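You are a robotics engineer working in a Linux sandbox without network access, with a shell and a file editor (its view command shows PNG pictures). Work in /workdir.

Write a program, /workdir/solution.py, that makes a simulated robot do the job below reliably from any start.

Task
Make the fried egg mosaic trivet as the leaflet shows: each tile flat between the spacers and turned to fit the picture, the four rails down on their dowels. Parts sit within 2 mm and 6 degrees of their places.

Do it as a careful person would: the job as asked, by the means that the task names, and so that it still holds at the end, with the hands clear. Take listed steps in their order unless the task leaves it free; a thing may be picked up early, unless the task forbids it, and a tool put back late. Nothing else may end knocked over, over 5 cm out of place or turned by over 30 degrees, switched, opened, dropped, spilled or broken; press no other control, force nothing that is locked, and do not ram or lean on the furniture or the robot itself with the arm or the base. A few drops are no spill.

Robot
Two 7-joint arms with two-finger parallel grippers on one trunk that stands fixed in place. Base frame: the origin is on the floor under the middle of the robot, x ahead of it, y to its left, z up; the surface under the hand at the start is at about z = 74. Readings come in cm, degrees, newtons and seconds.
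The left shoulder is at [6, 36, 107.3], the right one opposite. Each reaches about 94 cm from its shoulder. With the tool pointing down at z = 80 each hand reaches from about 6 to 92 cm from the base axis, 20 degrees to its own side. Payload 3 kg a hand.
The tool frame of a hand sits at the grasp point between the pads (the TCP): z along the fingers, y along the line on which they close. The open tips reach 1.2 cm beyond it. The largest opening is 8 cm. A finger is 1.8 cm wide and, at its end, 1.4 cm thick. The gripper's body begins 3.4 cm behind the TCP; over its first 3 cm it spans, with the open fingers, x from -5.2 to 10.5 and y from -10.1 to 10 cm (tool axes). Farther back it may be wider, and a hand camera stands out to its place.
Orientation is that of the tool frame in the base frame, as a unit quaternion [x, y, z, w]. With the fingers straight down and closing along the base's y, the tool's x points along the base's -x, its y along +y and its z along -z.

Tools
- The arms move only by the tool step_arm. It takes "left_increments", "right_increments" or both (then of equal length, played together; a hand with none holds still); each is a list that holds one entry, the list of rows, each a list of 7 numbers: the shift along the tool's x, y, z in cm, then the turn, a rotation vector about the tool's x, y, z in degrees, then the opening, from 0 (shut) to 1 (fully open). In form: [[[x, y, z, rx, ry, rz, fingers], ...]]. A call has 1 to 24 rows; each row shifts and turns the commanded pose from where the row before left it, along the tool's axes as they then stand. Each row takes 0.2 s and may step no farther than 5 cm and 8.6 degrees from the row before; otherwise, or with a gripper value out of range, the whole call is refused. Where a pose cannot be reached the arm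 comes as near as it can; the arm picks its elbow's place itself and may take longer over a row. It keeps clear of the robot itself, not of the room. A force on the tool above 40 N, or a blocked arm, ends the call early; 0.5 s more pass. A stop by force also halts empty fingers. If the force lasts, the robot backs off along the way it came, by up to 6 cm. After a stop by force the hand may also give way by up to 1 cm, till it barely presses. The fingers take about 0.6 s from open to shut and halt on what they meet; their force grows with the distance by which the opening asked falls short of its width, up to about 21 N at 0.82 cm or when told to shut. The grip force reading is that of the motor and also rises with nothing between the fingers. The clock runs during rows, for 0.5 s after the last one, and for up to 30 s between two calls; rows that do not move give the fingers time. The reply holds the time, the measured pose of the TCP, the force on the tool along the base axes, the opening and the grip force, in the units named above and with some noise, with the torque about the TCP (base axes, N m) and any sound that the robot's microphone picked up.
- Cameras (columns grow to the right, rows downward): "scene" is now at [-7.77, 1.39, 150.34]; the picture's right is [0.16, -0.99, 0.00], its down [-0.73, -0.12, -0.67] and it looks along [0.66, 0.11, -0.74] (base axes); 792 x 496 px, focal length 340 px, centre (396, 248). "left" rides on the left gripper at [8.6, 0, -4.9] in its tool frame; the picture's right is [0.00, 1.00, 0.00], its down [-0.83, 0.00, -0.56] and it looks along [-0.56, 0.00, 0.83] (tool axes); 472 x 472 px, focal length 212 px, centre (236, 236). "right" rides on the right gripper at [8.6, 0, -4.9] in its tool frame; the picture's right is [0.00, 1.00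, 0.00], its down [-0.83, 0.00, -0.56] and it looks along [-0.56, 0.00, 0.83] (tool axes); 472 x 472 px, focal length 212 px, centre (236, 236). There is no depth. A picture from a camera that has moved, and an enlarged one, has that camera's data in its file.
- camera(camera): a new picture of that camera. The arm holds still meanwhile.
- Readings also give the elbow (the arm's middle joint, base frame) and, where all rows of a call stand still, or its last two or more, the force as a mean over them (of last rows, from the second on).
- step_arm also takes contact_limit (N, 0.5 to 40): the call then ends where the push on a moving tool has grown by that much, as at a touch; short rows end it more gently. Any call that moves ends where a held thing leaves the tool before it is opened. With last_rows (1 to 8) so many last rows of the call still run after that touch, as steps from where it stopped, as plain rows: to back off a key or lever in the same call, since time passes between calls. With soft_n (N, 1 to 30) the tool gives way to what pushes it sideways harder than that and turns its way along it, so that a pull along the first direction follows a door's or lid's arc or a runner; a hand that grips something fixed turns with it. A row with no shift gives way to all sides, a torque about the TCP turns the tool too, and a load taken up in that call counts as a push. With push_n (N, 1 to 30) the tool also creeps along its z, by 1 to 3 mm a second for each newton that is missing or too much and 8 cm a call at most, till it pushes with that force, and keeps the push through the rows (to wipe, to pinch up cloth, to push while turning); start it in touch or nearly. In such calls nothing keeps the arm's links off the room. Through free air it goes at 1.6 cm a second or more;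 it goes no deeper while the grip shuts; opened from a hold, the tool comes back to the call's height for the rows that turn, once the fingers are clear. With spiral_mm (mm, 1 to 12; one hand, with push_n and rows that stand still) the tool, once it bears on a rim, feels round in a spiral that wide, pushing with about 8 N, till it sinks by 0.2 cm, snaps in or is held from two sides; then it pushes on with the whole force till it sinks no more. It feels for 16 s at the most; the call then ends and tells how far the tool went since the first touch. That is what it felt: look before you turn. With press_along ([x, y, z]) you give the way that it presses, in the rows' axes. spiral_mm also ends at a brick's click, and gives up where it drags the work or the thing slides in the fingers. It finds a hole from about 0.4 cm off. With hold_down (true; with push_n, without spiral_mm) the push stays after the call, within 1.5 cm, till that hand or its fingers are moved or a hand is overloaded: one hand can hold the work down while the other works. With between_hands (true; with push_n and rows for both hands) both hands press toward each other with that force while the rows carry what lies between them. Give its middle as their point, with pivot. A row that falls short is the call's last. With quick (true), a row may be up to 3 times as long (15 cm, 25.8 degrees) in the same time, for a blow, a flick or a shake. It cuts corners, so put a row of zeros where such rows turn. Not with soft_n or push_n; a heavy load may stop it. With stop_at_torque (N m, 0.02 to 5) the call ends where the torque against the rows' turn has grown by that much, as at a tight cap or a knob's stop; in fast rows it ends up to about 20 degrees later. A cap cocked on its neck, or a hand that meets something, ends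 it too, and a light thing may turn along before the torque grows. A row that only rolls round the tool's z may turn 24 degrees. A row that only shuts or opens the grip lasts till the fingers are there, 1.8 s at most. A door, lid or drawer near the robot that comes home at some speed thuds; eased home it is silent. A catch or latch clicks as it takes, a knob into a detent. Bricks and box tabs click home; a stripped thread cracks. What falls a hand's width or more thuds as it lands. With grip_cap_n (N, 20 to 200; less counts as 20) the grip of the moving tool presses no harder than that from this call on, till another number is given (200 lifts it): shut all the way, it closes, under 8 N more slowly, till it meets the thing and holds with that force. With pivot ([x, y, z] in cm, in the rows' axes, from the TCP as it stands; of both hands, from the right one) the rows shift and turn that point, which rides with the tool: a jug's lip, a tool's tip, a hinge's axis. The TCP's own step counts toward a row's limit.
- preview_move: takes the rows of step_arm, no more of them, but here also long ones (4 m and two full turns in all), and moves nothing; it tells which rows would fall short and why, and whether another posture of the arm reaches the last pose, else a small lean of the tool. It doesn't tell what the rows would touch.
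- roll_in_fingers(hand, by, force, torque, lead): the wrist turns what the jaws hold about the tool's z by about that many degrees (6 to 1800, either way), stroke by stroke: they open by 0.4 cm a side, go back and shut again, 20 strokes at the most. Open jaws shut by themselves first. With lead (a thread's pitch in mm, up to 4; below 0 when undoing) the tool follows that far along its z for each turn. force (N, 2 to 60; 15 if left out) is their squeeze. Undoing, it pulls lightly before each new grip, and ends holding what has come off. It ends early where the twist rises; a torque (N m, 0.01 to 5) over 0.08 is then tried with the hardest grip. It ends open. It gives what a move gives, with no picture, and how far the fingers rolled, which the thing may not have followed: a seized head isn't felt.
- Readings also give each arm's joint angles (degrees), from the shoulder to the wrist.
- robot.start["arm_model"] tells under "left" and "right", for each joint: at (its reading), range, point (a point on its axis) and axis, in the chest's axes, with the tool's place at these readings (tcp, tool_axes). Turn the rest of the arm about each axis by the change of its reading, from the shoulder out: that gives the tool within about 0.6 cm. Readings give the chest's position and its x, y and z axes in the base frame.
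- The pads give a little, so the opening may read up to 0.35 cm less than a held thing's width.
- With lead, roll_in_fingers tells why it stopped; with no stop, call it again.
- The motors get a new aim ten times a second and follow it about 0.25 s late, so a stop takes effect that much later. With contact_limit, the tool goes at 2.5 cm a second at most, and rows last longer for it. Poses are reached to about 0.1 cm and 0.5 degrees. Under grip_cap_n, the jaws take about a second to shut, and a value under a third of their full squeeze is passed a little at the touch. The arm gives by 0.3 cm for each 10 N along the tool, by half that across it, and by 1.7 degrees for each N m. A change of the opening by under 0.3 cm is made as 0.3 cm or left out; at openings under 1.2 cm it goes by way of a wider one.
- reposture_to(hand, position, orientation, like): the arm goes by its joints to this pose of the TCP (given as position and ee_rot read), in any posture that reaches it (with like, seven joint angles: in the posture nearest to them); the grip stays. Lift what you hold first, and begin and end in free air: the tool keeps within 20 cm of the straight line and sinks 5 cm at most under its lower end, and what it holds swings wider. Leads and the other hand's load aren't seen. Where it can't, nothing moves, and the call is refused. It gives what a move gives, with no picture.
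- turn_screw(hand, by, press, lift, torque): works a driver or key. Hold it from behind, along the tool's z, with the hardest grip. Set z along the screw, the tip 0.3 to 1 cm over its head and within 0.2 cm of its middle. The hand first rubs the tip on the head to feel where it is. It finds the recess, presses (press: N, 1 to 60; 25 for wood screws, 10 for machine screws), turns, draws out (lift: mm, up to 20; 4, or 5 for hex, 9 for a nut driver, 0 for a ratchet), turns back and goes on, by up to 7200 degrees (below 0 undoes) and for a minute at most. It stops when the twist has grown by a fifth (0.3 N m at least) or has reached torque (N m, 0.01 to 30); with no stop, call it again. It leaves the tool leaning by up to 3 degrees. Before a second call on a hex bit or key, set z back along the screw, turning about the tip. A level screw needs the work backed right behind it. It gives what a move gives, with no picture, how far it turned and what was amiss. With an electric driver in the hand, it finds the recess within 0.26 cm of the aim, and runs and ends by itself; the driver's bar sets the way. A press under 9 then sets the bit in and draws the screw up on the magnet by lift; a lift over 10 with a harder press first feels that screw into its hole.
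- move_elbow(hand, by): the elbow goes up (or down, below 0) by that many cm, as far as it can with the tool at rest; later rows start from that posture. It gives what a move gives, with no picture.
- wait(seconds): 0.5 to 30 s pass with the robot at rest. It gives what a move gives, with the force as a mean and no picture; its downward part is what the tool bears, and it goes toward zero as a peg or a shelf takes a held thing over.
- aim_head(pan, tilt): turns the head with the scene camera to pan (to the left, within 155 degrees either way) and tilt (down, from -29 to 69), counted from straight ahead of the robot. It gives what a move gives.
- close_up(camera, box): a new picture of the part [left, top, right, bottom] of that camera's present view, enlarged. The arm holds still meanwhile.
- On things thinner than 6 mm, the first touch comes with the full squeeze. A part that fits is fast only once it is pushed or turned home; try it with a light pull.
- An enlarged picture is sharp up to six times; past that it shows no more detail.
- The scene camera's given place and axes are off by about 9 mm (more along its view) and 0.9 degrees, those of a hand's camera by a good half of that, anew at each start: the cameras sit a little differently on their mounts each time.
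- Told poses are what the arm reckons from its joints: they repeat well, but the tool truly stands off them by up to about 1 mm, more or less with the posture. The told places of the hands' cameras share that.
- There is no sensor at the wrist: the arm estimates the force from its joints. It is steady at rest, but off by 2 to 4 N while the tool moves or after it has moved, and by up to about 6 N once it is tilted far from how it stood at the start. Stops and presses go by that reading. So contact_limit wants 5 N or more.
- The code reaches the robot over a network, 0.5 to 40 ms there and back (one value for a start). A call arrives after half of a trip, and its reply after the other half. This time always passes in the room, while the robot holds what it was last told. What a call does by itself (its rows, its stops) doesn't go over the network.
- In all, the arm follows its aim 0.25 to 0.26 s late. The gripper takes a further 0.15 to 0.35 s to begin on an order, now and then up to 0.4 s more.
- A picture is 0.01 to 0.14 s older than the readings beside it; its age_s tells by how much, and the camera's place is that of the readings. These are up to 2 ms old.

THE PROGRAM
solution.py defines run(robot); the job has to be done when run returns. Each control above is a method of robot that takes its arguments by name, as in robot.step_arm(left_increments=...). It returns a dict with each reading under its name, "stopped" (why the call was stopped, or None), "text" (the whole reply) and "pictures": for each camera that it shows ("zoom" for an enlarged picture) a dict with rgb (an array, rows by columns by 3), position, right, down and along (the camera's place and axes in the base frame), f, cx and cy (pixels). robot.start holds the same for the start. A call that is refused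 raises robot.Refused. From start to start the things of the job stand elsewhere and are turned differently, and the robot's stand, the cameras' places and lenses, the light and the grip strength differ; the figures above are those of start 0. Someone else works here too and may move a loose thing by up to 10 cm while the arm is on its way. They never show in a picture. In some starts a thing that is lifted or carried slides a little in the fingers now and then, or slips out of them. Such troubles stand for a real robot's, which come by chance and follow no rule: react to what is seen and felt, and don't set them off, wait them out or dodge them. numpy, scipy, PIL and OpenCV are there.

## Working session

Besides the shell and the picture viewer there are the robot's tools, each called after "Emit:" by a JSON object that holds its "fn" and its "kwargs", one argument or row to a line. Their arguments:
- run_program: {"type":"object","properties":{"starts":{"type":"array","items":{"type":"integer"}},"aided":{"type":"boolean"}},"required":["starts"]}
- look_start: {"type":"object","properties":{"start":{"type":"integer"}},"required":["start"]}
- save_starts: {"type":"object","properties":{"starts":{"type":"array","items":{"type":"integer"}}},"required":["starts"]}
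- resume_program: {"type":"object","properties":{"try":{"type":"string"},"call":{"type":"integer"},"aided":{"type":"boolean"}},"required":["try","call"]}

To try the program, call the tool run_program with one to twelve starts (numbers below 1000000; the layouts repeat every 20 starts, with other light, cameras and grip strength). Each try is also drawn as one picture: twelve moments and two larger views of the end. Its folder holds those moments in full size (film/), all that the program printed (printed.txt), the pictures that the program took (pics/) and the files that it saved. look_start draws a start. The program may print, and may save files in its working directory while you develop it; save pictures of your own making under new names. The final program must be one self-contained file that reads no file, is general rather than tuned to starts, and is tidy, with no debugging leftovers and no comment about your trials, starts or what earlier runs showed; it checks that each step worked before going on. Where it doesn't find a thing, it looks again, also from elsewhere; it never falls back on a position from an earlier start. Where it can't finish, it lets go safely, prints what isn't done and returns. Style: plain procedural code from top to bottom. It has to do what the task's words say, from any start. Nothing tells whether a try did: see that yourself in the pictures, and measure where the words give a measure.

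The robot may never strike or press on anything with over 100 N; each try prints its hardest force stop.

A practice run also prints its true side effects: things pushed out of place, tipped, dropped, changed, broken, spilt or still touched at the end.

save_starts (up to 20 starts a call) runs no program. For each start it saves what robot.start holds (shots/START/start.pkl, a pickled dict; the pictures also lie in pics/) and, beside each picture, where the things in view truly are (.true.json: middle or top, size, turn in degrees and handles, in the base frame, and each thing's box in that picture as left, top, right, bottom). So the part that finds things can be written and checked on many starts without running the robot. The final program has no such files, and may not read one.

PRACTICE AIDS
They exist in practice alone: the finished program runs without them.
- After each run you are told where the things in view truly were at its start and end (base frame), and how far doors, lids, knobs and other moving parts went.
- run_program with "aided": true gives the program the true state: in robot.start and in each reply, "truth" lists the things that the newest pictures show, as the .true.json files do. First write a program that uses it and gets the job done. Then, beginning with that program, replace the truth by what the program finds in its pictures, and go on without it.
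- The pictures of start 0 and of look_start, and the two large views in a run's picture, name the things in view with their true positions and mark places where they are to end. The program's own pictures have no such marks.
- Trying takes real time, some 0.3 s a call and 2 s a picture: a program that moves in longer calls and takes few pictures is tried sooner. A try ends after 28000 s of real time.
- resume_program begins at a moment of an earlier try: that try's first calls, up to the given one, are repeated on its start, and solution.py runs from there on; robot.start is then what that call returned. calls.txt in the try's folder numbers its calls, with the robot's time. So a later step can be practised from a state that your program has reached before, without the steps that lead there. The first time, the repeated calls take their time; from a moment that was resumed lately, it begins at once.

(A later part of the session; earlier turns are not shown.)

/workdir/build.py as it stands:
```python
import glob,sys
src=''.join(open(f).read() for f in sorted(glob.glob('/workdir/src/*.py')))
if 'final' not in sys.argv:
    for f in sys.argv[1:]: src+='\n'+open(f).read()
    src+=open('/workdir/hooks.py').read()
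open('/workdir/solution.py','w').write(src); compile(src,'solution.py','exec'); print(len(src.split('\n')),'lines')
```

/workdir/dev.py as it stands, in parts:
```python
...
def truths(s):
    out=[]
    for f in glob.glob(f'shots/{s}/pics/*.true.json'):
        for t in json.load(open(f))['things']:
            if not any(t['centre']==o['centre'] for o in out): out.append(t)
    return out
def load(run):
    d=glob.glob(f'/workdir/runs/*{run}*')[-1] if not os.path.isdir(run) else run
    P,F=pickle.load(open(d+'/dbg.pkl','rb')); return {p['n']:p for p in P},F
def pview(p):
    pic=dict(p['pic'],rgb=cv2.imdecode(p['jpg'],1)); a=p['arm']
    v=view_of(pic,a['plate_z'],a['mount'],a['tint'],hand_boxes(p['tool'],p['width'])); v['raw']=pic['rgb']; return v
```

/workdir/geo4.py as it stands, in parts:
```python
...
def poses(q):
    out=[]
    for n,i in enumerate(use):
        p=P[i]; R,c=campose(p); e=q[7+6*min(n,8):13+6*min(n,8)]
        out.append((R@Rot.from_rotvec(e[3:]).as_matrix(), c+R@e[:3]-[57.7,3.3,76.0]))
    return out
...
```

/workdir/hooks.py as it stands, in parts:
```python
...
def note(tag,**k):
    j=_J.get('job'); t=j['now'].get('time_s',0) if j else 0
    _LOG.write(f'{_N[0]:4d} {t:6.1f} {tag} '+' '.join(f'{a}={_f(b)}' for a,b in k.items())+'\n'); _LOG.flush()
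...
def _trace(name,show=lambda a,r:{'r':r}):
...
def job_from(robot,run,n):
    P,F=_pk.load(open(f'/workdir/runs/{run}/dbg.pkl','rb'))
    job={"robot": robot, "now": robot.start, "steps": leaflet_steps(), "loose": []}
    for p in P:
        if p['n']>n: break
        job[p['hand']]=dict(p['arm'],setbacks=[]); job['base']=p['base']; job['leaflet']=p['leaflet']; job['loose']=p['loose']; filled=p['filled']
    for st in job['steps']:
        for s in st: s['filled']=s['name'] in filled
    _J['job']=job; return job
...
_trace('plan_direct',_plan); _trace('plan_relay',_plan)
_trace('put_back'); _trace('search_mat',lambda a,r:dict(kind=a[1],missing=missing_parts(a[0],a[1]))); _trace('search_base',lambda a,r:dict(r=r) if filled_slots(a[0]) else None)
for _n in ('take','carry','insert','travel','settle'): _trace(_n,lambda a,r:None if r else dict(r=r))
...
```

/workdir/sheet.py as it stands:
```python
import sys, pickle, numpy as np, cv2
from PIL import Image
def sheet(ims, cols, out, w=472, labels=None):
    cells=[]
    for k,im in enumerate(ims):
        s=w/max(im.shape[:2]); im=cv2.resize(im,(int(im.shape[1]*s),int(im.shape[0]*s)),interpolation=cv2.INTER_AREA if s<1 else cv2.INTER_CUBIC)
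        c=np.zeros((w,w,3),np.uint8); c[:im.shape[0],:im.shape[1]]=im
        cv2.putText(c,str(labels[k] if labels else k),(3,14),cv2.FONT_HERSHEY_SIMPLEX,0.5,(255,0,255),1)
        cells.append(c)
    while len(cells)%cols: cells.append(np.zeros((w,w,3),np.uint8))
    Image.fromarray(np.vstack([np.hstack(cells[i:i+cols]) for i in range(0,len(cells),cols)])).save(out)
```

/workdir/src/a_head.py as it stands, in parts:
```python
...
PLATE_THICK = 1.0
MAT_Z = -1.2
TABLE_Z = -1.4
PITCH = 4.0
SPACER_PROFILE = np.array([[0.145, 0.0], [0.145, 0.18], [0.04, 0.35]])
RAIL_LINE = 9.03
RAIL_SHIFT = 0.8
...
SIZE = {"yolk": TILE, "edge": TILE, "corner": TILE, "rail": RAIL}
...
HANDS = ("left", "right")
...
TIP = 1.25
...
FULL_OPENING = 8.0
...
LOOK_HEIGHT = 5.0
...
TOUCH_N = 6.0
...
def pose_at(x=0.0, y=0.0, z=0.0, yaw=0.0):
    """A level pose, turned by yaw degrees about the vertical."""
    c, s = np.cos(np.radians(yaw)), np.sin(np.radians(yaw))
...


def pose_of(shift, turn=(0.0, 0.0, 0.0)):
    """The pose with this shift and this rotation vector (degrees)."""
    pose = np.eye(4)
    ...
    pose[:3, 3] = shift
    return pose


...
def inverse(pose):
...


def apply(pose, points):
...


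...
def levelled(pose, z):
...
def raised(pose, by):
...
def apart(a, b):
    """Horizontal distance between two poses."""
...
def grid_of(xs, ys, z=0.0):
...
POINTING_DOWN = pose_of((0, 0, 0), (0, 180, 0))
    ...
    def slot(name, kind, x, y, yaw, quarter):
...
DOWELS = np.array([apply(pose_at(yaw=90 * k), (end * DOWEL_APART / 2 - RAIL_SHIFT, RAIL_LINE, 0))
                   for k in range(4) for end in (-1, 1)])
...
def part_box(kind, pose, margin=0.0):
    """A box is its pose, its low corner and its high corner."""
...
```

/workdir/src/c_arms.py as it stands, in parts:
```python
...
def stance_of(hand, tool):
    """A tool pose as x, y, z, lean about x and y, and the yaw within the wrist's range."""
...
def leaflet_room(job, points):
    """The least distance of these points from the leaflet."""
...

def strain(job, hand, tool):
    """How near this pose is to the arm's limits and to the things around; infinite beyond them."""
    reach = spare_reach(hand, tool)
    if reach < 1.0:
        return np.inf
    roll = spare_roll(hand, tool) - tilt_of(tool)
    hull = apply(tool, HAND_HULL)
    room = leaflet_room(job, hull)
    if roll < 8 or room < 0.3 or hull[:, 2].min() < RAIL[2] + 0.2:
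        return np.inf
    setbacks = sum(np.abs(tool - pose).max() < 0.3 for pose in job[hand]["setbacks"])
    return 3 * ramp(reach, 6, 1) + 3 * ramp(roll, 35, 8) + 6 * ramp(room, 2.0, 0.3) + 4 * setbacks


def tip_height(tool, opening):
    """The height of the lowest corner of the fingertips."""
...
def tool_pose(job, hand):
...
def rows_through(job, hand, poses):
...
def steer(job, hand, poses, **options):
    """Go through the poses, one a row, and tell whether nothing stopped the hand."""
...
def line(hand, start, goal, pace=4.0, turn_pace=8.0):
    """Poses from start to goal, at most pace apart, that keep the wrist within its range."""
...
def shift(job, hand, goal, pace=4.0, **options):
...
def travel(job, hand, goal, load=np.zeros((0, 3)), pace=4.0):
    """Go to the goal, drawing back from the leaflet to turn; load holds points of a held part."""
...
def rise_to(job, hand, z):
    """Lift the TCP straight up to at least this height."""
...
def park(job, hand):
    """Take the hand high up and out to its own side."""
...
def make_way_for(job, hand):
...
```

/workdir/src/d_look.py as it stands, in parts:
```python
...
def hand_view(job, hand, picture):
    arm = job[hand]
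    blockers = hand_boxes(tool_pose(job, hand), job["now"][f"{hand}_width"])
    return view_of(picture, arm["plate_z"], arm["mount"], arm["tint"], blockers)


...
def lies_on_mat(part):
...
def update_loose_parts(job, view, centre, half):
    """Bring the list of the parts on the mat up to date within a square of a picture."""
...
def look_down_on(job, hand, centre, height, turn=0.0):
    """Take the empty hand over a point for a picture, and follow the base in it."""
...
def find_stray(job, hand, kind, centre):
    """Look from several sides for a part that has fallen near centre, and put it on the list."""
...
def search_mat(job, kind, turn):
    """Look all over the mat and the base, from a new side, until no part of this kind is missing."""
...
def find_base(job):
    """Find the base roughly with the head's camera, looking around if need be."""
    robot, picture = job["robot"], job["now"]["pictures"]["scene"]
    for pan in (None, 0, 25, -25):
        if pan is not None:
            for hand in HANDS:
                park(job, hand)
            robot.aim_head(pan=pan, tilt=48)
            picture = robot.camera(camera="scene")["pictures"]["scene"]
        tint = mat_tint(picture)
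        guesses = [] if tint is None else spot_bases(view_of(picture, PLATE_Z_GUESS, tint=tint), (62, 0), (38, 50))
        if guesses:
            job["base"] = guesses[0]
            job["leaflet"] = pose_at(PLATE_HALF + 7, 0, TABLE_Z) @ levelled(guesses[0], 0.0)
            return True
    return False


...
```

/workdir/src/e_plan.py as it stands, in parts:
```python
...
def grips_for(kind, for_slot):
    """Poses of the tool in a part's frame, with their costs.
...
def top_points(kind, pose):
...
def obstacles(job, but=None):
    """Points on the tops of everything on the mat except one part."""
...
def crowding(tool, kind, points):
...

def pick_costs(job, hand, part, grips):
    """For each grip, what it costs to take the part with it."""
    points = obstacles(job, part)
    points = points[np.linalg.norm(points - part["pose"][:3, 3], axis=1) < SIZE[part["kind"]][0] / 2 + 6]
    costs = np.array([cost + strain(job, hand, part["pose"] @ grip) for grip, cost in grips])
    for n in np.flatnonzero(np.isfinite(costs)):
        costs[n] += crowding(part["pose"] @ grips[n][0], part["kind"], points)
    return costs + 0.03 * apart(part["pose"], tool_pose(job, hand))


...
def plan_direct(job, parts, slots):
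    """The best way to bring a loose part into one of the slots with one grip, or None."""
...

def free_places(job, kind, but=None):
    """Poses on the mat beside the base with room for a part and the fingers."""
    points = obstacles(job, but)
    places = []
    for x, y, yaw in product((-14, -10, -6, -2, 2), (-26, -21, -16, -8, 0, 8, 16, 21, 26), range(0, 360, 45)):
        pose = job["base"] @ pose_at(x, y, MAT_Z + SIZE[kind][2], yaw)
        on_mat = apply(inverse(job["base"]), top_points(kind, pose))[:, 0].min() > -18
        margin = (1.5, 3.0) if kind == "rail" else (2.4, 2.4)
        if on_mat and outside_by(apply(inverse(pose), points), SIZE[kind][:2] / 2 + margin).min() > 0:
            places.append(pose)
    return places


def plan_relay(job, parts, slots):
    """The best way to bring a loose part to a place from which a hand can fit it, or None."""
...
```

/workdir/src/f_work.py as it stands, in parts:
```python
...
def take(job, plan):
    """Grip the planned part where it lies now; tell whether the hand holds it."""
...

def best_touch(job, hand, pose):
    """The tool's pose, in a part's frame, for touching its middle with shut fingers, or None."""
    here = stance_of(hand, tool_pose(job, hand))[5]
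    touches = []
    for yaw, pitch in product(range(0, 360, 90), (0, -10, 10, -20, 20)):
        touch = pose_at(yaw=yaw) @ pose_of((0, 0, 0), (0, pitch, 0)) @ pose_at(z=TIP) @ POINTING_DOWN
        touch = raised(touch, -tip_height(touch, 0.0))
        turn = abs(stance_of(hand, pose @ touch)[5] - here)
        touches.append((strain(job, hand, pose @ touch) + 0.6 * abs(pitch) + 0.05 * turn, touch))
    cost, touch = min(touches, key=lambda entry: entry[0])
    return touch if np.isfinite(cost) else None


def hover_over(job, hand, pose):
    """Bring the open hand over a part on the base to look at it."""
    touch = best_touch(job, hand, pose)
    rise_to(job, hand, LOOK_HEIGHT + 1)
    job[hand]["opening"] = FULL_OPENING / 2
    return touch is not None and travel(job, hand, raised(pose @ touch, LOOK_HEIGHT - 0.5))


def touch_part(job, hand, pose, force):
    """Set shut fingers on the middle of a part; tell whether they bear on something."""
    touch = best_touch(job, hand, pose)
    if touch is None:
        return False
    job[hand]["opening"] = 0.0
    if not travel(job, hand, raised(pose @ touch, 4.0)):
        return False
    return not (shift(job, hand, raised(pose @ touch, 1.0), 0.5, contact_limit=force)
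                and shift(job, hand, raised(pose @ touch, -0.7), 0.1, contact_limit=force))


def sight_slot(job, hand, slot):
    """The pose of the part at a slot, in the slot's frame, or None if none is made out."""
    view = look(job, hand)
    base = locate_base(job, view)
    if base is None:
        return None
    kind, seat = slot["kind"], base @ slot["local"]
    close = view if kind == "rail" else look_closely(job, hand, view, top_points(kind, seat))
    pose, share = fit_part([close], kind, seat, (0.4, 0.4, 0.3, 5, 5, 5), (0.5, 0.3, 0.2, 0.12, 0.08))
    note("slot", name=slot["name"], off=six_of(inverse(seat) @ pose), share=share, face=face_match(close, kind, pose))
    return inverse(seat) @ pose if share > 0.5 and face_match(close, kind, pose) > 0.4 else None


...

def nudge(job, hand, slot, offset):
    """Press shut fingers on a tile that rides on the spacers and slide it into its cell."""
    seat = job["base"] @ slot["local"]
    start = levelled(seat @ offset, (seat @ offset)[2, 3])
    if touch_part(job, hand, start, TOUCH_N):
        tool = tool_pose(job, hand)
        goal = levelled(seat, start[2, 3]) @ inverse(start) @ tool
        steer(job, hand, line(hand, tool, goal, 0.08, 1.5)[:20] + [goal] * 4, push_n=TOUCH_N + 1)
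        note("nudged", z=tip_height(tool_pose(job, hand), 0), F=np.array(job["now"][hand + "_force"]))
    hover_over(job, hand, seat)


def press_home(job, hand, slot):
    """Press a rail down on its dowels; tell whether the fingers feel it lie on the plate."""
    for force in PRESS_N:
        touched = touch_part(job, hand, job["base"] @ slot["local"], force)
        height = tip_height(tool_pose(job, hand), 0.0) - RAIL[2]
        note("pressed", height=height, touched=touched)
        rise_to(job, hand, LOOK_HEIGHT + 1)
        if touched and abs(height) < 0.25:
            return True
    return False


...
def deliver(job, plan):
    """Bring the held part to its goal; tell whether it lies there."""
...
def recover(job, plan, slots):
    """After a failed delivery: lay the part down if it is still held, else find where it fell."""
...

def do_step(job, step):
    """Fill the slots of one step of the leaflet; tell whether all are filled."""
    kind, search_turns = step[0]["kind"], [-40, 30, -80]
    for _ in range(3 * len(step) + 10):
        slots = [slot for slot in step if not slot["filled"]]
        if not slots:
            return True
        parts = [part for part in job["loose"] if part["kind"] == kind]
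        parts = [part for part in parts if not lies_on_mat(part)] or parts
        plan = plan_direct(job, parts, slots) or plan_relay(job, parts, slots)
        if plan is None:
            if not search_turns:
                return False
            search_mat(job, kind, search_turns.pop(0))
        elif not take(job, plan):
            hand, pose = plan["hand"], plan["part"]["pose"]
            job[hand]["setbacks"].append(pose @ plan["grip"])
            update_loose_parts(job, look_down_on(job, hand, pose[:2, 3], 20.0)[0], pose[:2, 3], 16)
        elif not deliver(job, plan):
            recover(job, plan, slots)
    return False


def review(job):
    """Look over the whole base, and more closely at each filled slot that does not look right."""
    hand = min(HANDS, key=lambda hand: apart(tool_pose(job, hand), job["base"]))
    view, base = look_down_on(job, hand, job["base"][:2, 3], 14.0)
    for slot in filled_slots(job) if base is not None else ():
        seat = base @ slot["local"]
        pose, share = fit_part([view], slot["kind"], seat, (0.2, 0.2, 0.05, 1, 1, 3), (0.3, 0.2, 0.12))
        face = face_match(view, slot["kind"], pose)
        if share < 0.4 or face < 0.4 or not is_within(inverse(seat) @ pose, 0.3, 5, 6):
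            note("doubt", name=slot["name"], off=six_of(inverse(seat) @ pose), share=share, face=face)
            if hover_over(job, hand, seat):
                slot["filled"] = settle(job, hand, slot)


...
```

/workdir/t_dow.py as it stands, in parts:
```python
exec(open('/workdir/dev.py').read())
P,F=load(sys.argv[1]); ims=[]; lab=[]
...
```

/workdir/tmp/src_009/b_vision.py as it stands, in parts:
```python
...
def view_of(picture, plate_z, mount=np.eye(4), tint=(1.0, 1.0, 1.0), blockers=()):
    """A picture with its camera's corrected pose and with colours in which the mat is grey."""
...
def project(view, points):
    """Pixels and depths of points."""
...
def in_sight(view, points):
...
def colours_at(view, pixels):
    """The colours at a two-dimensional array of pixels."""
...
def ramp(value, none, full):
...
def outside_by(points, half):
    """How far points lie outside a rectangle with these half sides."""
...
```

```bash
cd /workdir && cat > t_dow2.py <<'E'
exec(open('/workdir/dev.py').read())
res=[]
a=np.arange(24)*np.pi/12
for run in sys.argv[1:]:
    P,F=load(run); B={f['n']:f for f in F if f['kind']=='base' and f['share']>.85}
    for n,f in B.items():
        if n is None or n<45 or len(P[n]['filled'])>10: continue
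        v=pview(P[n]); base=f['pose']; eye=apply(inverse(base),v['camera'][:3,3])
        held=[part_box(g['kind'],g['pose'],.5) for g in F if g['n']==n+1 and g['kind']!='base']; v['blockers']+=held
        g=v['rgb'].sum(2)
        for k,d in enumerate(DOWELS):
            c=apply(base,np.array([d+(0,0,1.1),d,d+(.5,.5,1),d-(.5,.5,-1),d+(.5,-.5,1),d-(.5,-.5,-1)]))
            if not in_sight(v,c).all() or np.linalg.norm(eye-d)>12.5 or np.hypot(*(eye-d)[:2])<2.5 or np.hypot(*(eye-d)[:2])>7: continue
            e=(eye-d)[:2]/np.hypot(*(eye-d)[:2]); u=np.c_[np.cos(a),np.sin(a),0*a]; m=u[:,:2]@e>.1
            best=None; S=np.arange(-.2,.201,.01); off=grid_of(S,S).reshape(-1,1,3)
            def val(p): return cv2.remap(g,(project(v,apply(base,p))[0]-.5).astype(np.float32),None,cv2.INTER_CUBIC)
            sc=(val(off+d+(0,0,1.0)+.27*u[m])-val(off+d+(0,0,1.0)+.33*u[m])).sum(1)+(val(off+d+.33*u[m])-val(off+d+.27*u[m])).sum(1)
            o=off[np.argmax(sc),0]; loc=apply(pose_at(yaw=-90*(k//2)),o); res.append((k,loc[0],loc[1],o[:2]@e))
res=np.array(res); print(len(res),'median along,radial,toward eye',np.median(res[:,1:],0),'iqr',np.subtract(*np.percentile(res[:,1:],[75,25],0)))
for k in range(8): r=res[res[:,0]==k]; print(k,len(r),np.median(r[:,1:],0).round(3))
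E
python t_dow2.py 009_start2 009_start5 011_start0 011_start10
```

```text
12 median along,radial,toward eye [ 0.         -0.03        0.01702524] iqr [0.01       0.02       0.03492281]
0 2 [ 0.01  -0.04   0.039]
1 2 [ 0.01  -0.025  0.001]
2 1 [ 0.01  -0.04   0.019]
3 3 [ 0.    -0.03   0.015]
4 1 [-0.    -0.03  -0.021]
5 0 [nan nan nan]
6 1 [-0.   -0.03  0.03]
7 2 [ 0.045 -0.01  -0.047]
numpy/_core/fromnumeric.py:3860: RuntimeWarning: Mean of empty slice.
  return _methods._mean(a, axis=axis, dtype=dtype,
numpy/_core/_methods.py:136: RuntimeWarning: invalid value encountered in divide
  ret = um.true_divide(
```

```bash
cd /workdir && sed -i 's/^RAIL_LINE = 9.03/RAIL_LINE = 9.0/' src/a_head.py && python - <<'E'
p='src/f_work.py'; s=open(p).read()
a=s.index('def best_touch('); b=s.index('def hover_over(')
s=s[:a]+s[b:]
a=s.index('def hover_over('); b=s.index('def sight_slot(')
s=s[:a]+'''def hover_over(job, hand, pose):
    """Bring the open hand over a part on the base to look at it."""
    cost, touch = best_touch(job, hand, [pose])
    rise_to(job, hand, LOOK_HEIGHT + 1)
    job[hand]["opening"] = FULL_OPENING / 2
    return np.isfinite(cost) and travel(job, hand, raised(pose @ touch, LOOK_HEIGHT - 0.5))


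def touch_part(job, hand, poses, force):
    """Set shut fingers on the middle of a part at the first pose; tell whether they bear on it."""
    cost, touch = best_touch(job, hand, poses)
    tool = poses[0] @ touch
    job[hand]["opening"] = 0.0
    if not np.isfinite(cost) or not travel(job, hand, raised(tool, 4.0)):
        return False
    return not (shift(job, hand, raised(tool, 1.0), 0.5, contact_limit=force)
                and shift(job, hand, raised(tool, -0.7), 0.1, contact_limit=force))


def slide_part(job, hand, start, goal):
    """Press shut fingers on a part and slide it from one level pose to another."""
    if touch_part(job, hand, [start, goal], TOUCH_N):
        tool = tool_pose(job, hand)
        end = goal @ inverse(start) @ tool
        way = line(hand, tool, end, max(0.08, apart(start, goal) / 19), 1.5)[:20]
        steer(job, hand, way + [end] * 4, push_n=TOUCH_N + 1)
        note("slid", z=tip_height(tool_pose(job, hand), 0), F=np.array(job["now"][hand + "_force"]))
    rise_to(job, hand, LOOK_HEIGHT + 1)


'''+s[b:]
a=s.index('def nudge('); b=s.index('def press_home(')
s=s[:a]+s[b:]
s=s.replace('touch_part(job, hand, job["base"] @ slot["local"], force)','touch_part(job, hand, [job["base"] @ slot["local"]], force)')
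s=s.replace('''        nudge(job, hand, slot, offset)
''','''        seat = job["base"] @ slot["local"]
        top = (seat @ offset)[2, 3]
        slide_part(job, hand, levelled(seat @ offset, top), levelled(seat, top))
        hover_over(job, hand, seat)
''')
a=s.index('def do_step('); b=s.index('def review(')
s=s[:a]+'''def look_again_for(job, hand, part):
    """Find a part again that is not where it was."""
    centre = part["pose"][:2, 3]
    if not lies_on_mat(part):
        job["loose"] = [other for other in job["loose"] if other is not part]
        find_stray(job, hand, part["kind"], centre)
    else:
        update_loose_parts(job, look_down_on(job, hand, centre, 20.0)[0], centre, 16)


def clear_part(job, plan):
    """Slide a part out from where the fingers have no room beside it."""
    hand, part = plan["hand"], plan["part"]
    make_way_for(job, hand)
    start = levelled(part["pose"], part["pose"][2, 3])
    slide_part(job, hand, start, plan["move"] @ start)
    job[hand]["setbacks"].append(plan["move"] @ start)
    part["pose"] = plan["move"] @ part["pose"]
    look_again_for(job, hand, part)


def do_step(job, step):
    """Fill the slots of one step of the leaflet; tell whether all are filled."""
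    kind, search_turns = step[0]["kind"], [-40, 30, -80]
    for _ in range(3 * len(step) + 10):
        slots = [slot for slot in step if not slot["filled"]]
        if not slots:
            return True
        parts = [part for part in job["loose"] if part["kind"] == kind]
        parts = [part for part in parts if not lies_on_mat(part)] or parts
        plan = plan_direct(job, parts, slots) or plan_relay(job, parts, slots) or plan_clearing(job, parts)
        if plan is None:
            if not search_turns:
                return False
            search_mat(job, kind, search_turns.pop(0))
        elif "move" in plan:
            clear_part(job, plan)
        elif not take(job, plan):
            job[plan["hand"]]["setbacks"].append(plan["part"]["pose"] @ plan["grip"])
            look_again_for(job, plan["hand"], plan["part"])
        elif not deliver(job, plan):
            recover(job, plan, slots)
    return False


'''+s[b:]
open(p,'w').write(s)

p='src/e_plan.py'; s=open(p).read()
s=s.replace('''def pick_costs(job, hand, part, grips):
    """For each grip, what it costs to take the part with it."""
    points = obstacles(job, part)
    points = points[np.linalg.norm(points - part["pose"][:3, 3], axis=1) < SIZE[part["kind"]][0] / 2 + 6]
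    costs = np.array([cost + strain(job, hand, part["pose"] @ grip) for grip, cost in grips])
    for n in np.flatnonzero(np.isfinite(costs)):
        costs[n] += crowding(part["pose"] @ grips[n][0], part["kind"], points)
    return costs + 0.03 * apart(part["pose"], tool_pose(job, hand))
''','''def pick_costs(job, hand, part, grips, move=np.eye(4)):
    """For each grip, what it costs to take the part with it, if need be after a move."""
    pose, points = move @ part["pose"], obstacles(job, part)
    points = points[np.linalg.norm(points - pose[:3, 3], axis=1) < SIZE[part["kind"]][0] / 2 + 6]
    costs = np.array([cost + strain(job, hand, pose @ grip) for grip, cost in grips])
    for n in np.flatnonzero(np.isfinite(costs)):
        costs[n] += crowding(pose @ grips[n][0], part["kind"], points)
    return costs + 0.03 * apart(pose, tool_pose(job, hand))
''')
s+='''

def best_touch(job, hand, poses):
    """The cost and the tool's pose, in a part's frame, for touching its middle at all these poses."""
    here = stance_of(hand, tool_pose(job, hand))[5]
    touches = []
    for yaw, pitch in product(range(0, 360, 90), (0, -10, 10, -20, 20)):
        touch = pose_at(yaw=yaw) @ pose_of((0, 0, 0), (0, pitch, 0)) @ pose_at(z=TIP) @ POINTING_DOWN
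        touch = raised(touch, -tip_height(touch, 0.0))
        turn = abs(stance_of(hand, poses[0] @ touch)[5] - here)
        cost = max(strain(job, hand, pose @ touch) for pose in poses)
        touches.append((cost + 0.6 * abs(pitch) + 0.03 * turn, touch))
    return min(touches, key=lambda entry: entry[0])


def plan_clearing(job, parts):
    """The best way to slide a part that cannot be gripped to where it can, or None."""
    plans = []
    for part in parts:
        kind, start = part["kind"], levelled(part["pose"], part["pose"][2, 3])
        grips = [(grip, cost) for grip, cost in grips_for(kind, False) if cost < 7]
        points = obstacles(job, part)
        points = apply(inverse(start), points[points[:, 2] > start[2, 3] - SIZE[kind][2] + 0.4])

        def clearance(way):
            return outside_by(points - way, SIZE[kind][:2] / 2).min(initial=9.0)

        for heading, length in product(range(0, 360, 45), (1.5, 3, 5, 8, 12)):
            way = apply(pose_at(yaw=heading), (length, 0, 0))
            goal = start @ pose_at(*way)
            if min(clearance(way * share) for share in np.linspace(0, 1, 13)) < min(clearance(0), 0.5) - 0.1:
                continue
            if not is_on_mat(job, kind, goal):
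                continue
            move = goal @ inverse(start)
            costs = {hand: best_touch(job, hand, [start, goal])[0] for hand in HANDS}
            hand = min(costs, key=costs.get)
            cost = costs[hand] + 0.3 * length + setbacks_at(job, hand, goal)
            if np.isfinite(cost):
                cost += min(pick_costs(job, other, part, grips, move).min() for other in HANDS)
            if np.isfinite(cost):
                plans.append({"hand": hand, "part": part, "move": move, "cost": cost})
    return min(plans, key=lambda plan: plan["cost"], default=None)
'''
s=s.replace('''        on_mat = apply(inverse(job["base"]), top_points(kind, pose))[:, 0].min() > -18
        margin = (1.5, 3.0) if kind == "rail" else (2.4, 2.4)
        if on_mat and outside_by(apply(inverse(pose), points), SIZE[kind][:2] / 2 + margin).min() > 0:
''','''        half = SIZE[kind][:2] / 2 + ((1.5, 3.0) if kind == "rail" else (2.4, 2.4))
        if is_on_mat(job, kind, pose) and outside_by(apply(inverse(pose), points), half).min() > 0:
''')
s=s.replace('''def free_places(job, kind, but=None):''','''def is_on_mat(job, kind, pose):
    points = top_points(kind, pose)
    return (outside_by(apply(inverse(job["mat"]), points), MAT_HALF).max() < 0
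            and leaflet_room(job, points * (1, 1, 0) + (0, 0, MAT_Z)) > 1.5)


def free_places(job, kind, but=None):''')
open(p,'w').write(s)
p='src/c_arms.py'; s=open(p).read()
s=s.replace('''    setbacks = sum(np.abs(tool - pose).max() < 0.3 for pose in job[hand]["setbacks"])
    return 3 * ramp(reach, 6, 1) + 3 * ramp(roll, 35, 8) + 6 * ramp(room, 2.0, 0.3) + 4 * setbacks
''','''    return 3 * ramp(reach, 6, 1) + 3 * ramp(roll, 35, 8) + 6 * ramp(room, 2.0, 0.3) + setbacks_at(job, hand, tool)
''').replace('''def strain(''','''def setbacks_at(job, hand, pose):
    """A cost for each time that something has gone wrong for this hand at this pose."""
    return 4 * sum(np.abs(pose - other).max() < 0.3 for other in job[hand]["setbacks"])


def strain(''')
open(p,'w').write(s)
E
cat > t_mat.py <<'E'
exec(open('/workdir/dev.py').read())
ims=[];lab=[]
for run in sorted(glob.glob('runs/006_*'))+['runs/011_start0','runs/011_start10']:
    if not os.path.exists(run+'/dbg.pkl'): continue
    try: P,F=load(run)
    except Exception as e: continue
    print(run)
for s in range(0,20):
    st=pickle.load(open(f'shots/{s}/start.pkl','rb')); pic=st['pictures']['scene']; t=[t for t in truths(s) if 'base' in t['name']][0]
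    v=view_of(pic,76.0); pts=grid_of(t['centre'][0]+np.arange(30,-30,-.35),t['centre'][1]+np.arange(55,-55,-.35),-1.2)
    im=np.clip(colours_at(v,project(v,pts)[0]),0,255).astype(np.uint8); im=np.ascontiguousarray(im)
    for x in (-20,20): cv2.line(im,(0,int((30-x)/.35)),(400,int((30-x)/.35)),(255,0,0),1)
    for y in (-40,40): cv2.line(im,(int((55-y)/.35),0),(int((55-y)/.35),400),(255,0,0),1)
    ims.append(im)
Image.fromarray(np.vstack([np.hstack(ims[i:i+4]) for i in range(0,20,4)])).save('tmp/a.png')
E
python t_mat.py
```

```text
runs/011_start0
runs/011_start10
```

View /workdir/tmp/a.png

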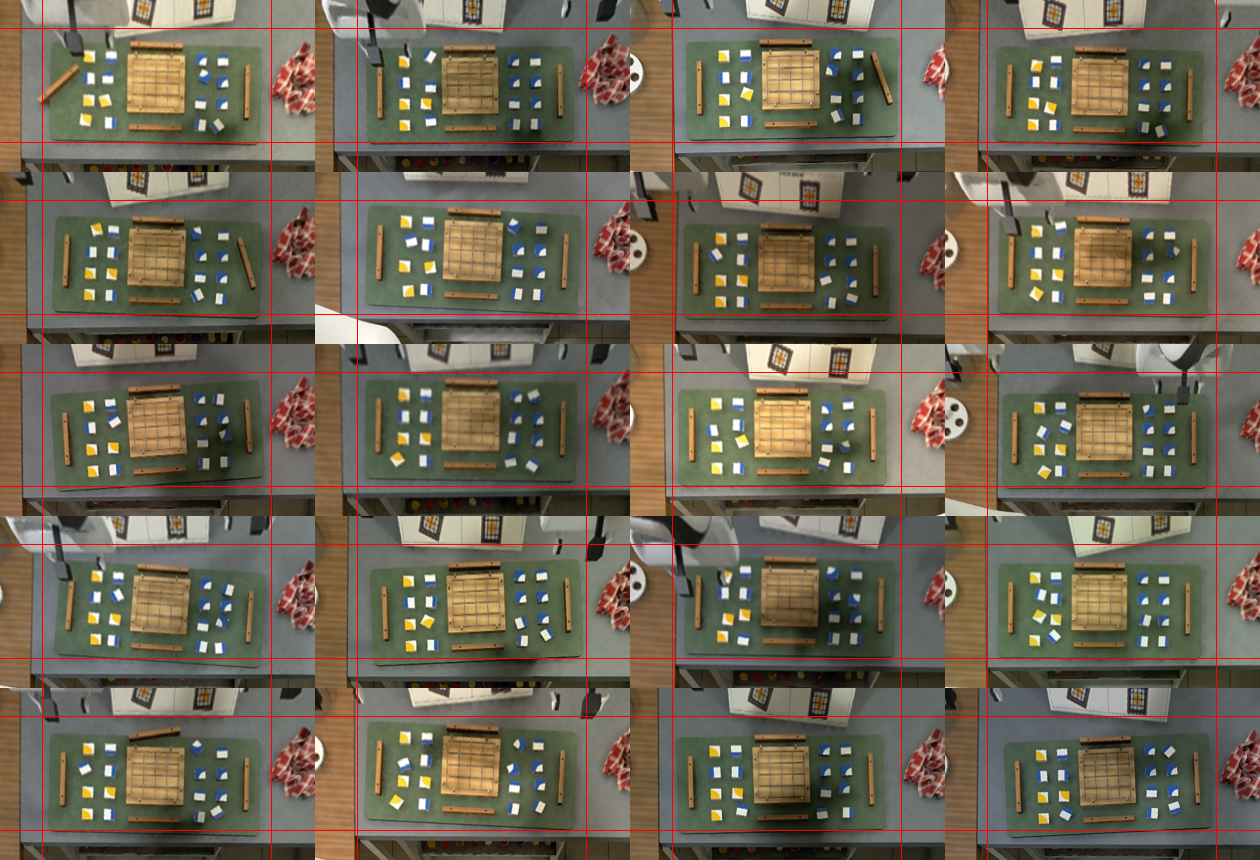

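```bash
cd /workdir && python - <<'E'
p='src/a_head.py'; s=open(p).read()
s=s.replace('MAT_Z = -1.2\n','MAT_Z = -1.2\nMAT_HALF = np.array([17.5, 36.5])\nMAT_SHIFT = -2.5\n')
open(p,'w').write(s)
p='src/d_look.py'; s=open(p).read()
s=s.replace('''            job["base"] = guesses[0]
''','''            job["base"], job["mat"] = guesses[0], guesses[0] @ pose_at(MAT_SHIFT)
''')
open(p,'w').write(s)
p='hooks.py'; s=open(p).read()
s=s.replace("    for st in job['steps']:\n","    job['mat']=P[0]['base']@pose_at(MAT_SHIFT)\n    for st in job['steps']:\n")
s=s.replace("_trace('put_back');","_trace('plan_clearing',lambda a,r:dict(r=r and (r['hand'],r['part']['pose'],r['move'][:2,3],r['cost']))); _trace('put_back');")
open(p,'w').write(s)
E
cat > exp.py <<'E'
def experiment(robot):
    job=job_from(robot,'011_start0',447); job['steps'][5][1]['filled']=True
    print(do_step(job,job['steps'][5])); review(job)
    for hand in HANDS: park(job,hand)
E
python build.py exp.py
```

```text
1716 lines
```

Emit:
{"fn": "resume_program", "kwargs": {
  "try": "011_start0",
  "call": 448,
  "aided": true
}}

```text
start 0: the program ran to its end; ended at 671 s after 37 calls; force stops 0; side effects: none; picture: runs/012_start0/film.png
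truly, at the start (base frame, cm): trivet base middle [69.3, 2.7, 75.9], turned -91.0 degrees; yolk tile middle [56.9, 26.9, 75.2], turned 82.0 degrees; edge tile middle [71.4, 19.3, 75.2], turned -89.0 degrees; edge tile middle [63.1, -12.7, 75.2], turned -95.0 degrees; corner tile middle [72.3, -14.1, 75.2], turned 156.0 degrees; frame rail middle [54.3, 2.9, 75.4], turned -91.0 degrees; yolk tile middle [63.6, 25.8, 75.2], turned -92.0 degrees; edge tile middle [78.0, -20.4, 75.2], turned -90.0 degrees; edge tile middle [71.1, 25.7, 75.2], turned 1.0 degrees; corner tile middle [70.5, -20.3, 75.2], turned 4.0 degrees; frame rail middle [82.5, 2.6, 75.4], turned -91.0 degrees; yolk tile middle [63.5, 20.2, 75.2], turned -76.0 degrees; edge tile middle [55.3, -18.5, 75.2], turned 39.0 degrees; edge tile middle [55.6, -12.6, 75.2], turned -7.0 degrees; corner tile middle [63.0, -20.2, 75.2], turned -2.0 degrees; frame rail middle [69.0, 36.1, 75.4], turned 133.0 degrees
truly, at the end (base frame, cm): trivet base middle [66.4, 5.9, 75.9], turned -90.0 degrees; yolk tile middle [68.4, 3.9, 76.4], turned -89.0 degrees; edge tile middle [72.4, 3.9, 76.4], turned -89.0 degrees; edge tile middle [68.5, -0.1, 76.4], turned -180.0 degrees; corner tile middle [60.5, -0.2, 76.4], turned 180.0 degrees; frame rail middle [75.4, 6.7, 76.6], turned -90.0 degrees; yolk tile middle [64.3, 7.9, 76.4], turned 91.0 degrees; edge tile middle [60.4, 7.8, 76.4], turned 91.0 degrees; edge tile middle [64.4, 11.9, 76.4], turned 0.0 degrees; corner tile middle [72.5, -0.1, 76.4], turned -90.0 degrees; frame rail middle [65.6, 14.9, 76.6], turned -179.0 degrees; yolk tile middle [68.4, 7.9, 76.4], turned 1.0 degrees; edge tile middle [60.5, 3.8, 76.4], turned 91.0 degrees; edge tile middle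 [68.4, 11.9, 76.4], turned 1.0 degrees; corner tile middle [60.3, 11.8, 76.4], turned 91.0 degrees; frame rail middle [67.3, -3.1, 76.6], turned -180.0 degrees
True
```

```bash
cd /workdir && python lg.py '012_*'
```

```text
== 012_start0
    0 plan_direct r=None
    0 plan_relay r=None
    0 plan_clearing r=(right, [54.39 3.01 .09 -.01 0 89.34], [-1.50 .02], 1.00)
    6 slid z=.26 F=[6.10 1.10 6.60]
13 l far rail c3.32 h d.73 l.29 ok
    31 pressed height=-.02 touched=True
    37 end real=103.34
```

```bash
cd /workdir && python - <<'E'
p='src/e_plan.py'; s=open(p).read()
s=s.replace('''        for heading, length in product(range(0, 360, 45), (1.5, 3, 5, 8, 12)):
''','''        headings = (0, 30, 150, 180, 210, 330) if kind == "rail" else range(0, 360, 45)
        for heading, length in product(headings, (1.5, 3, 5, 8, 12)):
''').replace('''    """The best way to slide a part that cannot be gripped to where it can, or None."""''','''    """The best way to slide a part that cannot be gripped to where it can, or None.

    A rail goes mostly lengthwise, since it would tip over sideways.
    """''')
open(p,'w').write(s)
p='hooks.py'; s=open(p).read()
s+='''
import random as _rd, os as _os
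_INJ=float(open('/workdir/inject.txt').read()) if _os.path.exists('/workdir/inject.txt') else 0
_steer=steer; _carry=carry
def steer(job,hand,poses,**o):
    if _J.get('drop') and len(poses)>3 and not o:
        kind=_J.pop('drop'); rows=rows_through(job,hand,poses)
        near=[i for i,p in enumerate(poses) if apart(p,job['base'])<(17 if kind=='rail' else 13)] or [0]
        k=max(0,_rd.choice(near)-2); job[hand]['opening']=SIZE[kind][1]+.5
        rows=[r[:6]+[job[hand]['opening']/8 if i>=k else 0] for i,r in enumerate(rows[:k+3])]
        for f in range(0,len(rows),24): job['now']=job['robot'].step_arm(**{hand+'_increments':[rows[f:f+24]]})
        note('INJECT',at=(inverse(job['base'])@tool_pose(job,hand))[:2,3]); return False
    return _steer(job,hand,poses,**o)
_sh=shift
def shift(job,hand,goal,pace=4.0,**o): return _steer(job,hand,line(hand,tool_pose(job,hand),goal,pace),**o)
def carry(job,plan):
    if _rd.random()<_INJ*(1.6 if plan['part']['kind']=='rail' else 1) and lies_on_mat(plan['part']): _J['drop']=plan['part']['kind']
    r=_carry(job,plan); _J.pop('drop',None); return r
'''
open(p,'w').write(s)
E
echo 0.3 > inject.txt; python build.py
```

```text
1733 lines
```

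Emit:
{"fn": "run_program", "kwargs": {
  "starts": [1,4,9,13],
  "aided": true
}}

```text
start 1: the program ran to its end; ended at 421 s after 320 calls; force stops 0; side effects: none; picture: runs/013_start1/film.png
truly, at the start (base frame, cm): trivet base middle [66.2, 1.2, 75.9], turned -90.0 degrees; yolk tile middle [52.6, 24.1, 75.2], turned -90.0 degrees; edge tile middle [66.1, 15.0, 75.2], turned -92.0 degrees; edge tile middle [60.3, -14.4, 75.2], turned -93.0 degrees; corner tile middle [67.8, -14.3, 75.2], turned 4.0 degrees; frame rail middle [51.2, 1.1, 75.4], turned -90.0 degrees; yolk tile middle [60.1, 24.1, 75.2], turned -91.0 degrees; edge tile middle [75.4, -21.8, 75.2], turned -89.0 degrees; edge tile middle [67.6, 24.2, 75.2], turned 2.0 degrees; corner tile middle [67.9, -21.8, 75.2], turned 5.0 degrees; frame rail middle [79.4, 1.3, 75.4], turned -90.0 degrees; yolk tile middle [60.1, 16.6, 75.2], turned 86.0 degrees; edge tile middle [52.9, -21.9, 75.2], turned 178.0 degrees; edge tile middle [52.8, -14.4, 75.2], turned -5.0 degrees; corner tile middle [60.4, -21.9, 75.2], turned -1.0 degrees; frame rail middle [64.0, 32.6, 75.4], turned 0.0 degrees
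truly, at the end (base frame, cm): trivet base middle [66.2, 1.2, 75.9], turned -90.0 degrees; yolk tile middle [68.2, -0.8, 76.4], turned -90.0 degrees; edge tile middle [68.2, 7.2, 76.4], turned 0.0 degrees; edge tile middle [60.2, -0.8, 76.4], turned 91.0 degrees; corner tile middle [62.7, -8.7, 76.9], turned 145.0 degrees; frame rail middle [51.2, 1.1, 75.4], turned -90.0 degrees; yolk tile middle [64.2, -0.9, 76.4], turned -180.0 degrees; edge tile middle [68.2, -4.9, 76.4], turned -179.0 degrees; edge tile middle [64.2, 7.1, 76.4], turned 0.0 degrees; corner tile middle [67.9, -21.8, 75.2], turned 5.0 degrees; frame rail middle [79.4, 1.3, 75.4], turned -90.0 degrees; yolk tile middle [68.3, 3.2, 76.4], turned 0.0 degrees; edge tile middle [72.2, -0.8, 76.4], turned -89.0 degrees; edge tile middle [60.2, 3.2, 76.4], turned 90.0 degrees; corner tile middle [60.2, 7.1, 76.4], turned 91.0 degrees; frame rail middle [64.0, 32.6, 75.4], turned 0.0 degrees
Not done: 7 from far left corner tile

start 4: the program ran to its end; ended at 892 s after 675 calls; force stops 0; side effects: none; picture: runs/013_start4/film.png
truly, at the start (base frame, cm): trivet base middle [72.4, 13.0, 75.9], turned -93.0 degrees; yolk tile middle [60.0, 36.6, 75.2], turned -93.0 degrees; edge tile middle [74.6, 28.4, 75.2], turned 174.0 degrees; edge tile middle [65.6, -2.2, 75.2], turned -97.0 degrees; corner tile middle [73.1, -2.6, 75.2], turned 1.0 degrees; frame rail middle [57.4, 13.7, 75.4], turned -93.0 degrees; yolk tile middle [67.5, 36.3, 75.2], turned -94.0 degrees; edge tile middle [80.3, -10.4, 75.2], turned -92.0 degrees; edge tile middle [75.0, 35.9, 75.2], turned -2.0 degrees; corner tile middle [72.8, -10.0, 75.2], turned 2.0 degrees; frame rail middle [85.6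, 12.4, 75.4], turned -93.0 degrees; yolk tile middle [67.1, 28.8, 75.2], turned 83.0 degrees; edge tile middle [57.8, -9.3, 75.2], turned 175.0 degrees; edge tile middle [59.2, -1.1, 75.2], turned 25.0 degrees; corner tile middle [65.3, -9.7, 75.2], turned -4.0 degrees; frame rail middle [71.9, 44.6, 75.4], turned -3.0 degrees
truly, at the end (base frame, cm): trivet base middle [66.3, 28.3, 75.9], turned -79.0 degrees; yolk tile middle [64.7, 25.9, 76.4], turned -169.0 degrees; edge tile middle [71.8, 31.4, 76.4], turned -79.0 degrees; edge tile middle [63.2, 33.8, 76.4], turned 11.0 degrees; corner tile middle [71.0, 35.2, 76.4], turned 11.0 degrees; frame rail middle [57.6, 25.8, 76.6], turned -79.0 degrees; yolk tile middle [63.9, 29.8, 76.4], turned 101.0 degrees; edge tile middle [65.4, 22.0, 76.4], turned -169.0 degrees; edge tile middle [67.1, 34.5, 76.4], turned 11.0 degrees; corner tile middle [61.5, 21.2, 76.4], turned -169.0 degrees; frame rail middle [73.8, 40.4, 75.6], turned 10.0 degrees; yolk tile middle [67.9, 30.7, 76.4], turned 11.0 degrees; edge tile middle [69.3, 22.7, 76.4], turned -169.0 degrees; edge tile middle [60.8, 25.2, 76.4], turned 101.0 degrees; corner tile middle [59.3, 33.0, 76.4], turned 101.0 degrees; frame rail middle [68.8, 19.6, 76.6], turned 11.0 degrees
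Not done: 1 from far rail

start 9: the program ran to its end; ended at 1030 s after 776 calls; force stops 0; side effects: none; picture: runs/013_start9/film.png
truly, at the start (base frame, cm): trivet base middle [67.3, 4.6, 75.9], turned -92.0 degrees; yolk tile middle [54.9, 30.0, 75.2], turned 125.0 degrees; edge tile middle [69.3, 20.1, 75.2], turned 176.0 degrees; edge tile middle [61.7, -10.0, 75.2], turned 173.0 degrees; corner tile middle [68.4, -10.9, 75.2], turned 2.0 degrees; frame rail middle [52.3, 5.0, 75.4], turned -92.0 degrees; yolk tile middle [62.0, 27.8, 75.2], turned -92.0 degrees; edge tile middle [75.7, -17.2, 75.2], turned 114.0 degrees; edge tile middle [69.5, 27.6, 75.2], turned 0.0 degrees; corner tile middle [68.2, -18.4, 75.2], turned 3.0 degrees; frame rail middle [80.5, 4.3, 75.4], turned -92.0 degrees; yolk tile middle [61.8, 20.3, 75.2], turned 84.0 degrees; edge tile middle [52.6, -16.5, 75.2], turned -124.0 degrees; edge tile middle [54.0, -8.8, 75.2], turned -79.0 degrees; corner tile middle [60.7, -18.2, 75.2], turned -3.0 degrees; frame rail middle [66.2, 36.2, 75.4], turned -2.0 degrees
truly, at the end (base frame, cm): trivet base middle [64.8, 6.9, 75.9], turned -90.0 degrees; yolk tile middle [62.8, 8.9, 76.4], turned 89.0 degrees; edge tile middle [70.8, 8.9, 76.4], turned -90.0 degrees; edge tile middle [66.8, 12.9, 76.4], turned 0.0 degrees; corner tile middle [58.8, 13.0, 76.4], turned 90.0 degrees; frame rail middle [73.8, 7.7, 76.6], turned 90.0 degrees; yolk tile middle [66.8, 8.9, 76.4], turned 0.0 degrees; edge tile middle [62.8, 1.0, 76.4], turned -180.0 degrees; edge tile middle [58.8, 9.0, 76.4], turned 90.0 degrees; corner tile middle [58.8, 0.9, 76.4], turned 180.0 degrees; frame rail middle [64.0, 16.0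, 76.6], turned 180.0 degrees; yolk tile middle [66.8, 4.9, 76.4], turned -90.0 degrees; edge tile middle [66.8, 1.0, 76.4], turned -180.0 degrees; edge tile middle [58.7, 5.0, 76.4], turned 90.0 degrees; corner tile middle [70.8, 12.9, 76.4], turned 0.0 degrees; frame rail middle [65.6, -2.1, 76.6], turned 0.0 degrees
The trivet is finished.

start 13: the program ran to its end; ended at 254 s after 185 calls; force stops 0; side effects: none; picture: runs/013_start13/film.png
truly, at the start (base frame, cm): trivet base middle [68.8, -0.5, 75.9], turned -87.0 degrees; yolk tile middle [54.2, 21.8, 75.2], turned -88.0 degrees; edge tile middle [69.6, 15.0, 75.2], turned 180.0 degrees; edge tile middle [62.3, -16.1, 75.2], turned -160.0 degrees; corner tile middle [71.0, -15.9, 75.2], turned 6.0 degrees; frame rail middle [53.8, -1.2, 75.4], turned -87.0 degrees; yolk tile middle [61.7, 22.2, 75.2], turned -88.0 degrees; edge tile middle [78.8, -23.1, 75.2], turned -86.0 degrees; edge tile middle [69.2, 22.5, 75.2], turned 4.0 degrees; corner tile middle [71.3, -23.4, 75.2], turned 8.0 degrees; frame rail middle [82.0, 0.1, 75.4], turned -87.0 degrees; yolk tile middle [62.8, 16.2, 75.2], turned -27.0 degrees; edge tile middle [58.3, -25.1, 75.2], turned -148.0 degrees; edge tile middle [56.0, -16.6, 75.2], turned -3.0 degrees; corner tile middle [63.8, -23.8, 75.2], turned 1.0 degrees; frame rail middle [65.3, 30.8, 75.4], turned 3.0 degrees
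truly, at the end (base frame, cm): trivet base middle [68.7, -0.5, 75.9], turned -87.0 degrees; yolk tile middle [70.8, -2.4, 76.4], turned -87.0 degrees; edge tile middle [70.4, 5.6, 76.4], turned 3.0 degrees; edge tile middle [62.3, -16.1, 75.2], turned -160.0 degrees; corner tile middle [71.0, -15.9, 75.2], turned 6.0 degrees; frame rail middle [53.8, -1.2, 75.4], turned -87.0 degrees; yolk tile middle [66.8, -2.6, 76.4], turned -178.0 degrees; edge tile middle [78.8, -23.1, 75.2], turned -86.0 degrees; edge tile middle [69.3, 22.4, 75.2], turned 4.0 degrees; corner tile middle [71.3, -23.4, 75.2], turned 8.0 degrees; frame rail middle [82.0, 0.1, 75.4], turned -87.0 degrees; yolk tile middle [70.6, 1.6, 76.4], turned 2.0 degrees; edge tile middle [58.3, -25.1, 75.2], turned -148.0 degrees; edge tile middle [56.0, -16.6, 75.2], turned -3.0 degrees; corner tile middle [63.8, -23.8, 75.2], turned 1.0 degrees; frame rail middle [65.3, 30.8, 75.4], turned 3.0 degrees
Not done: 14 from far edge tile 1
```

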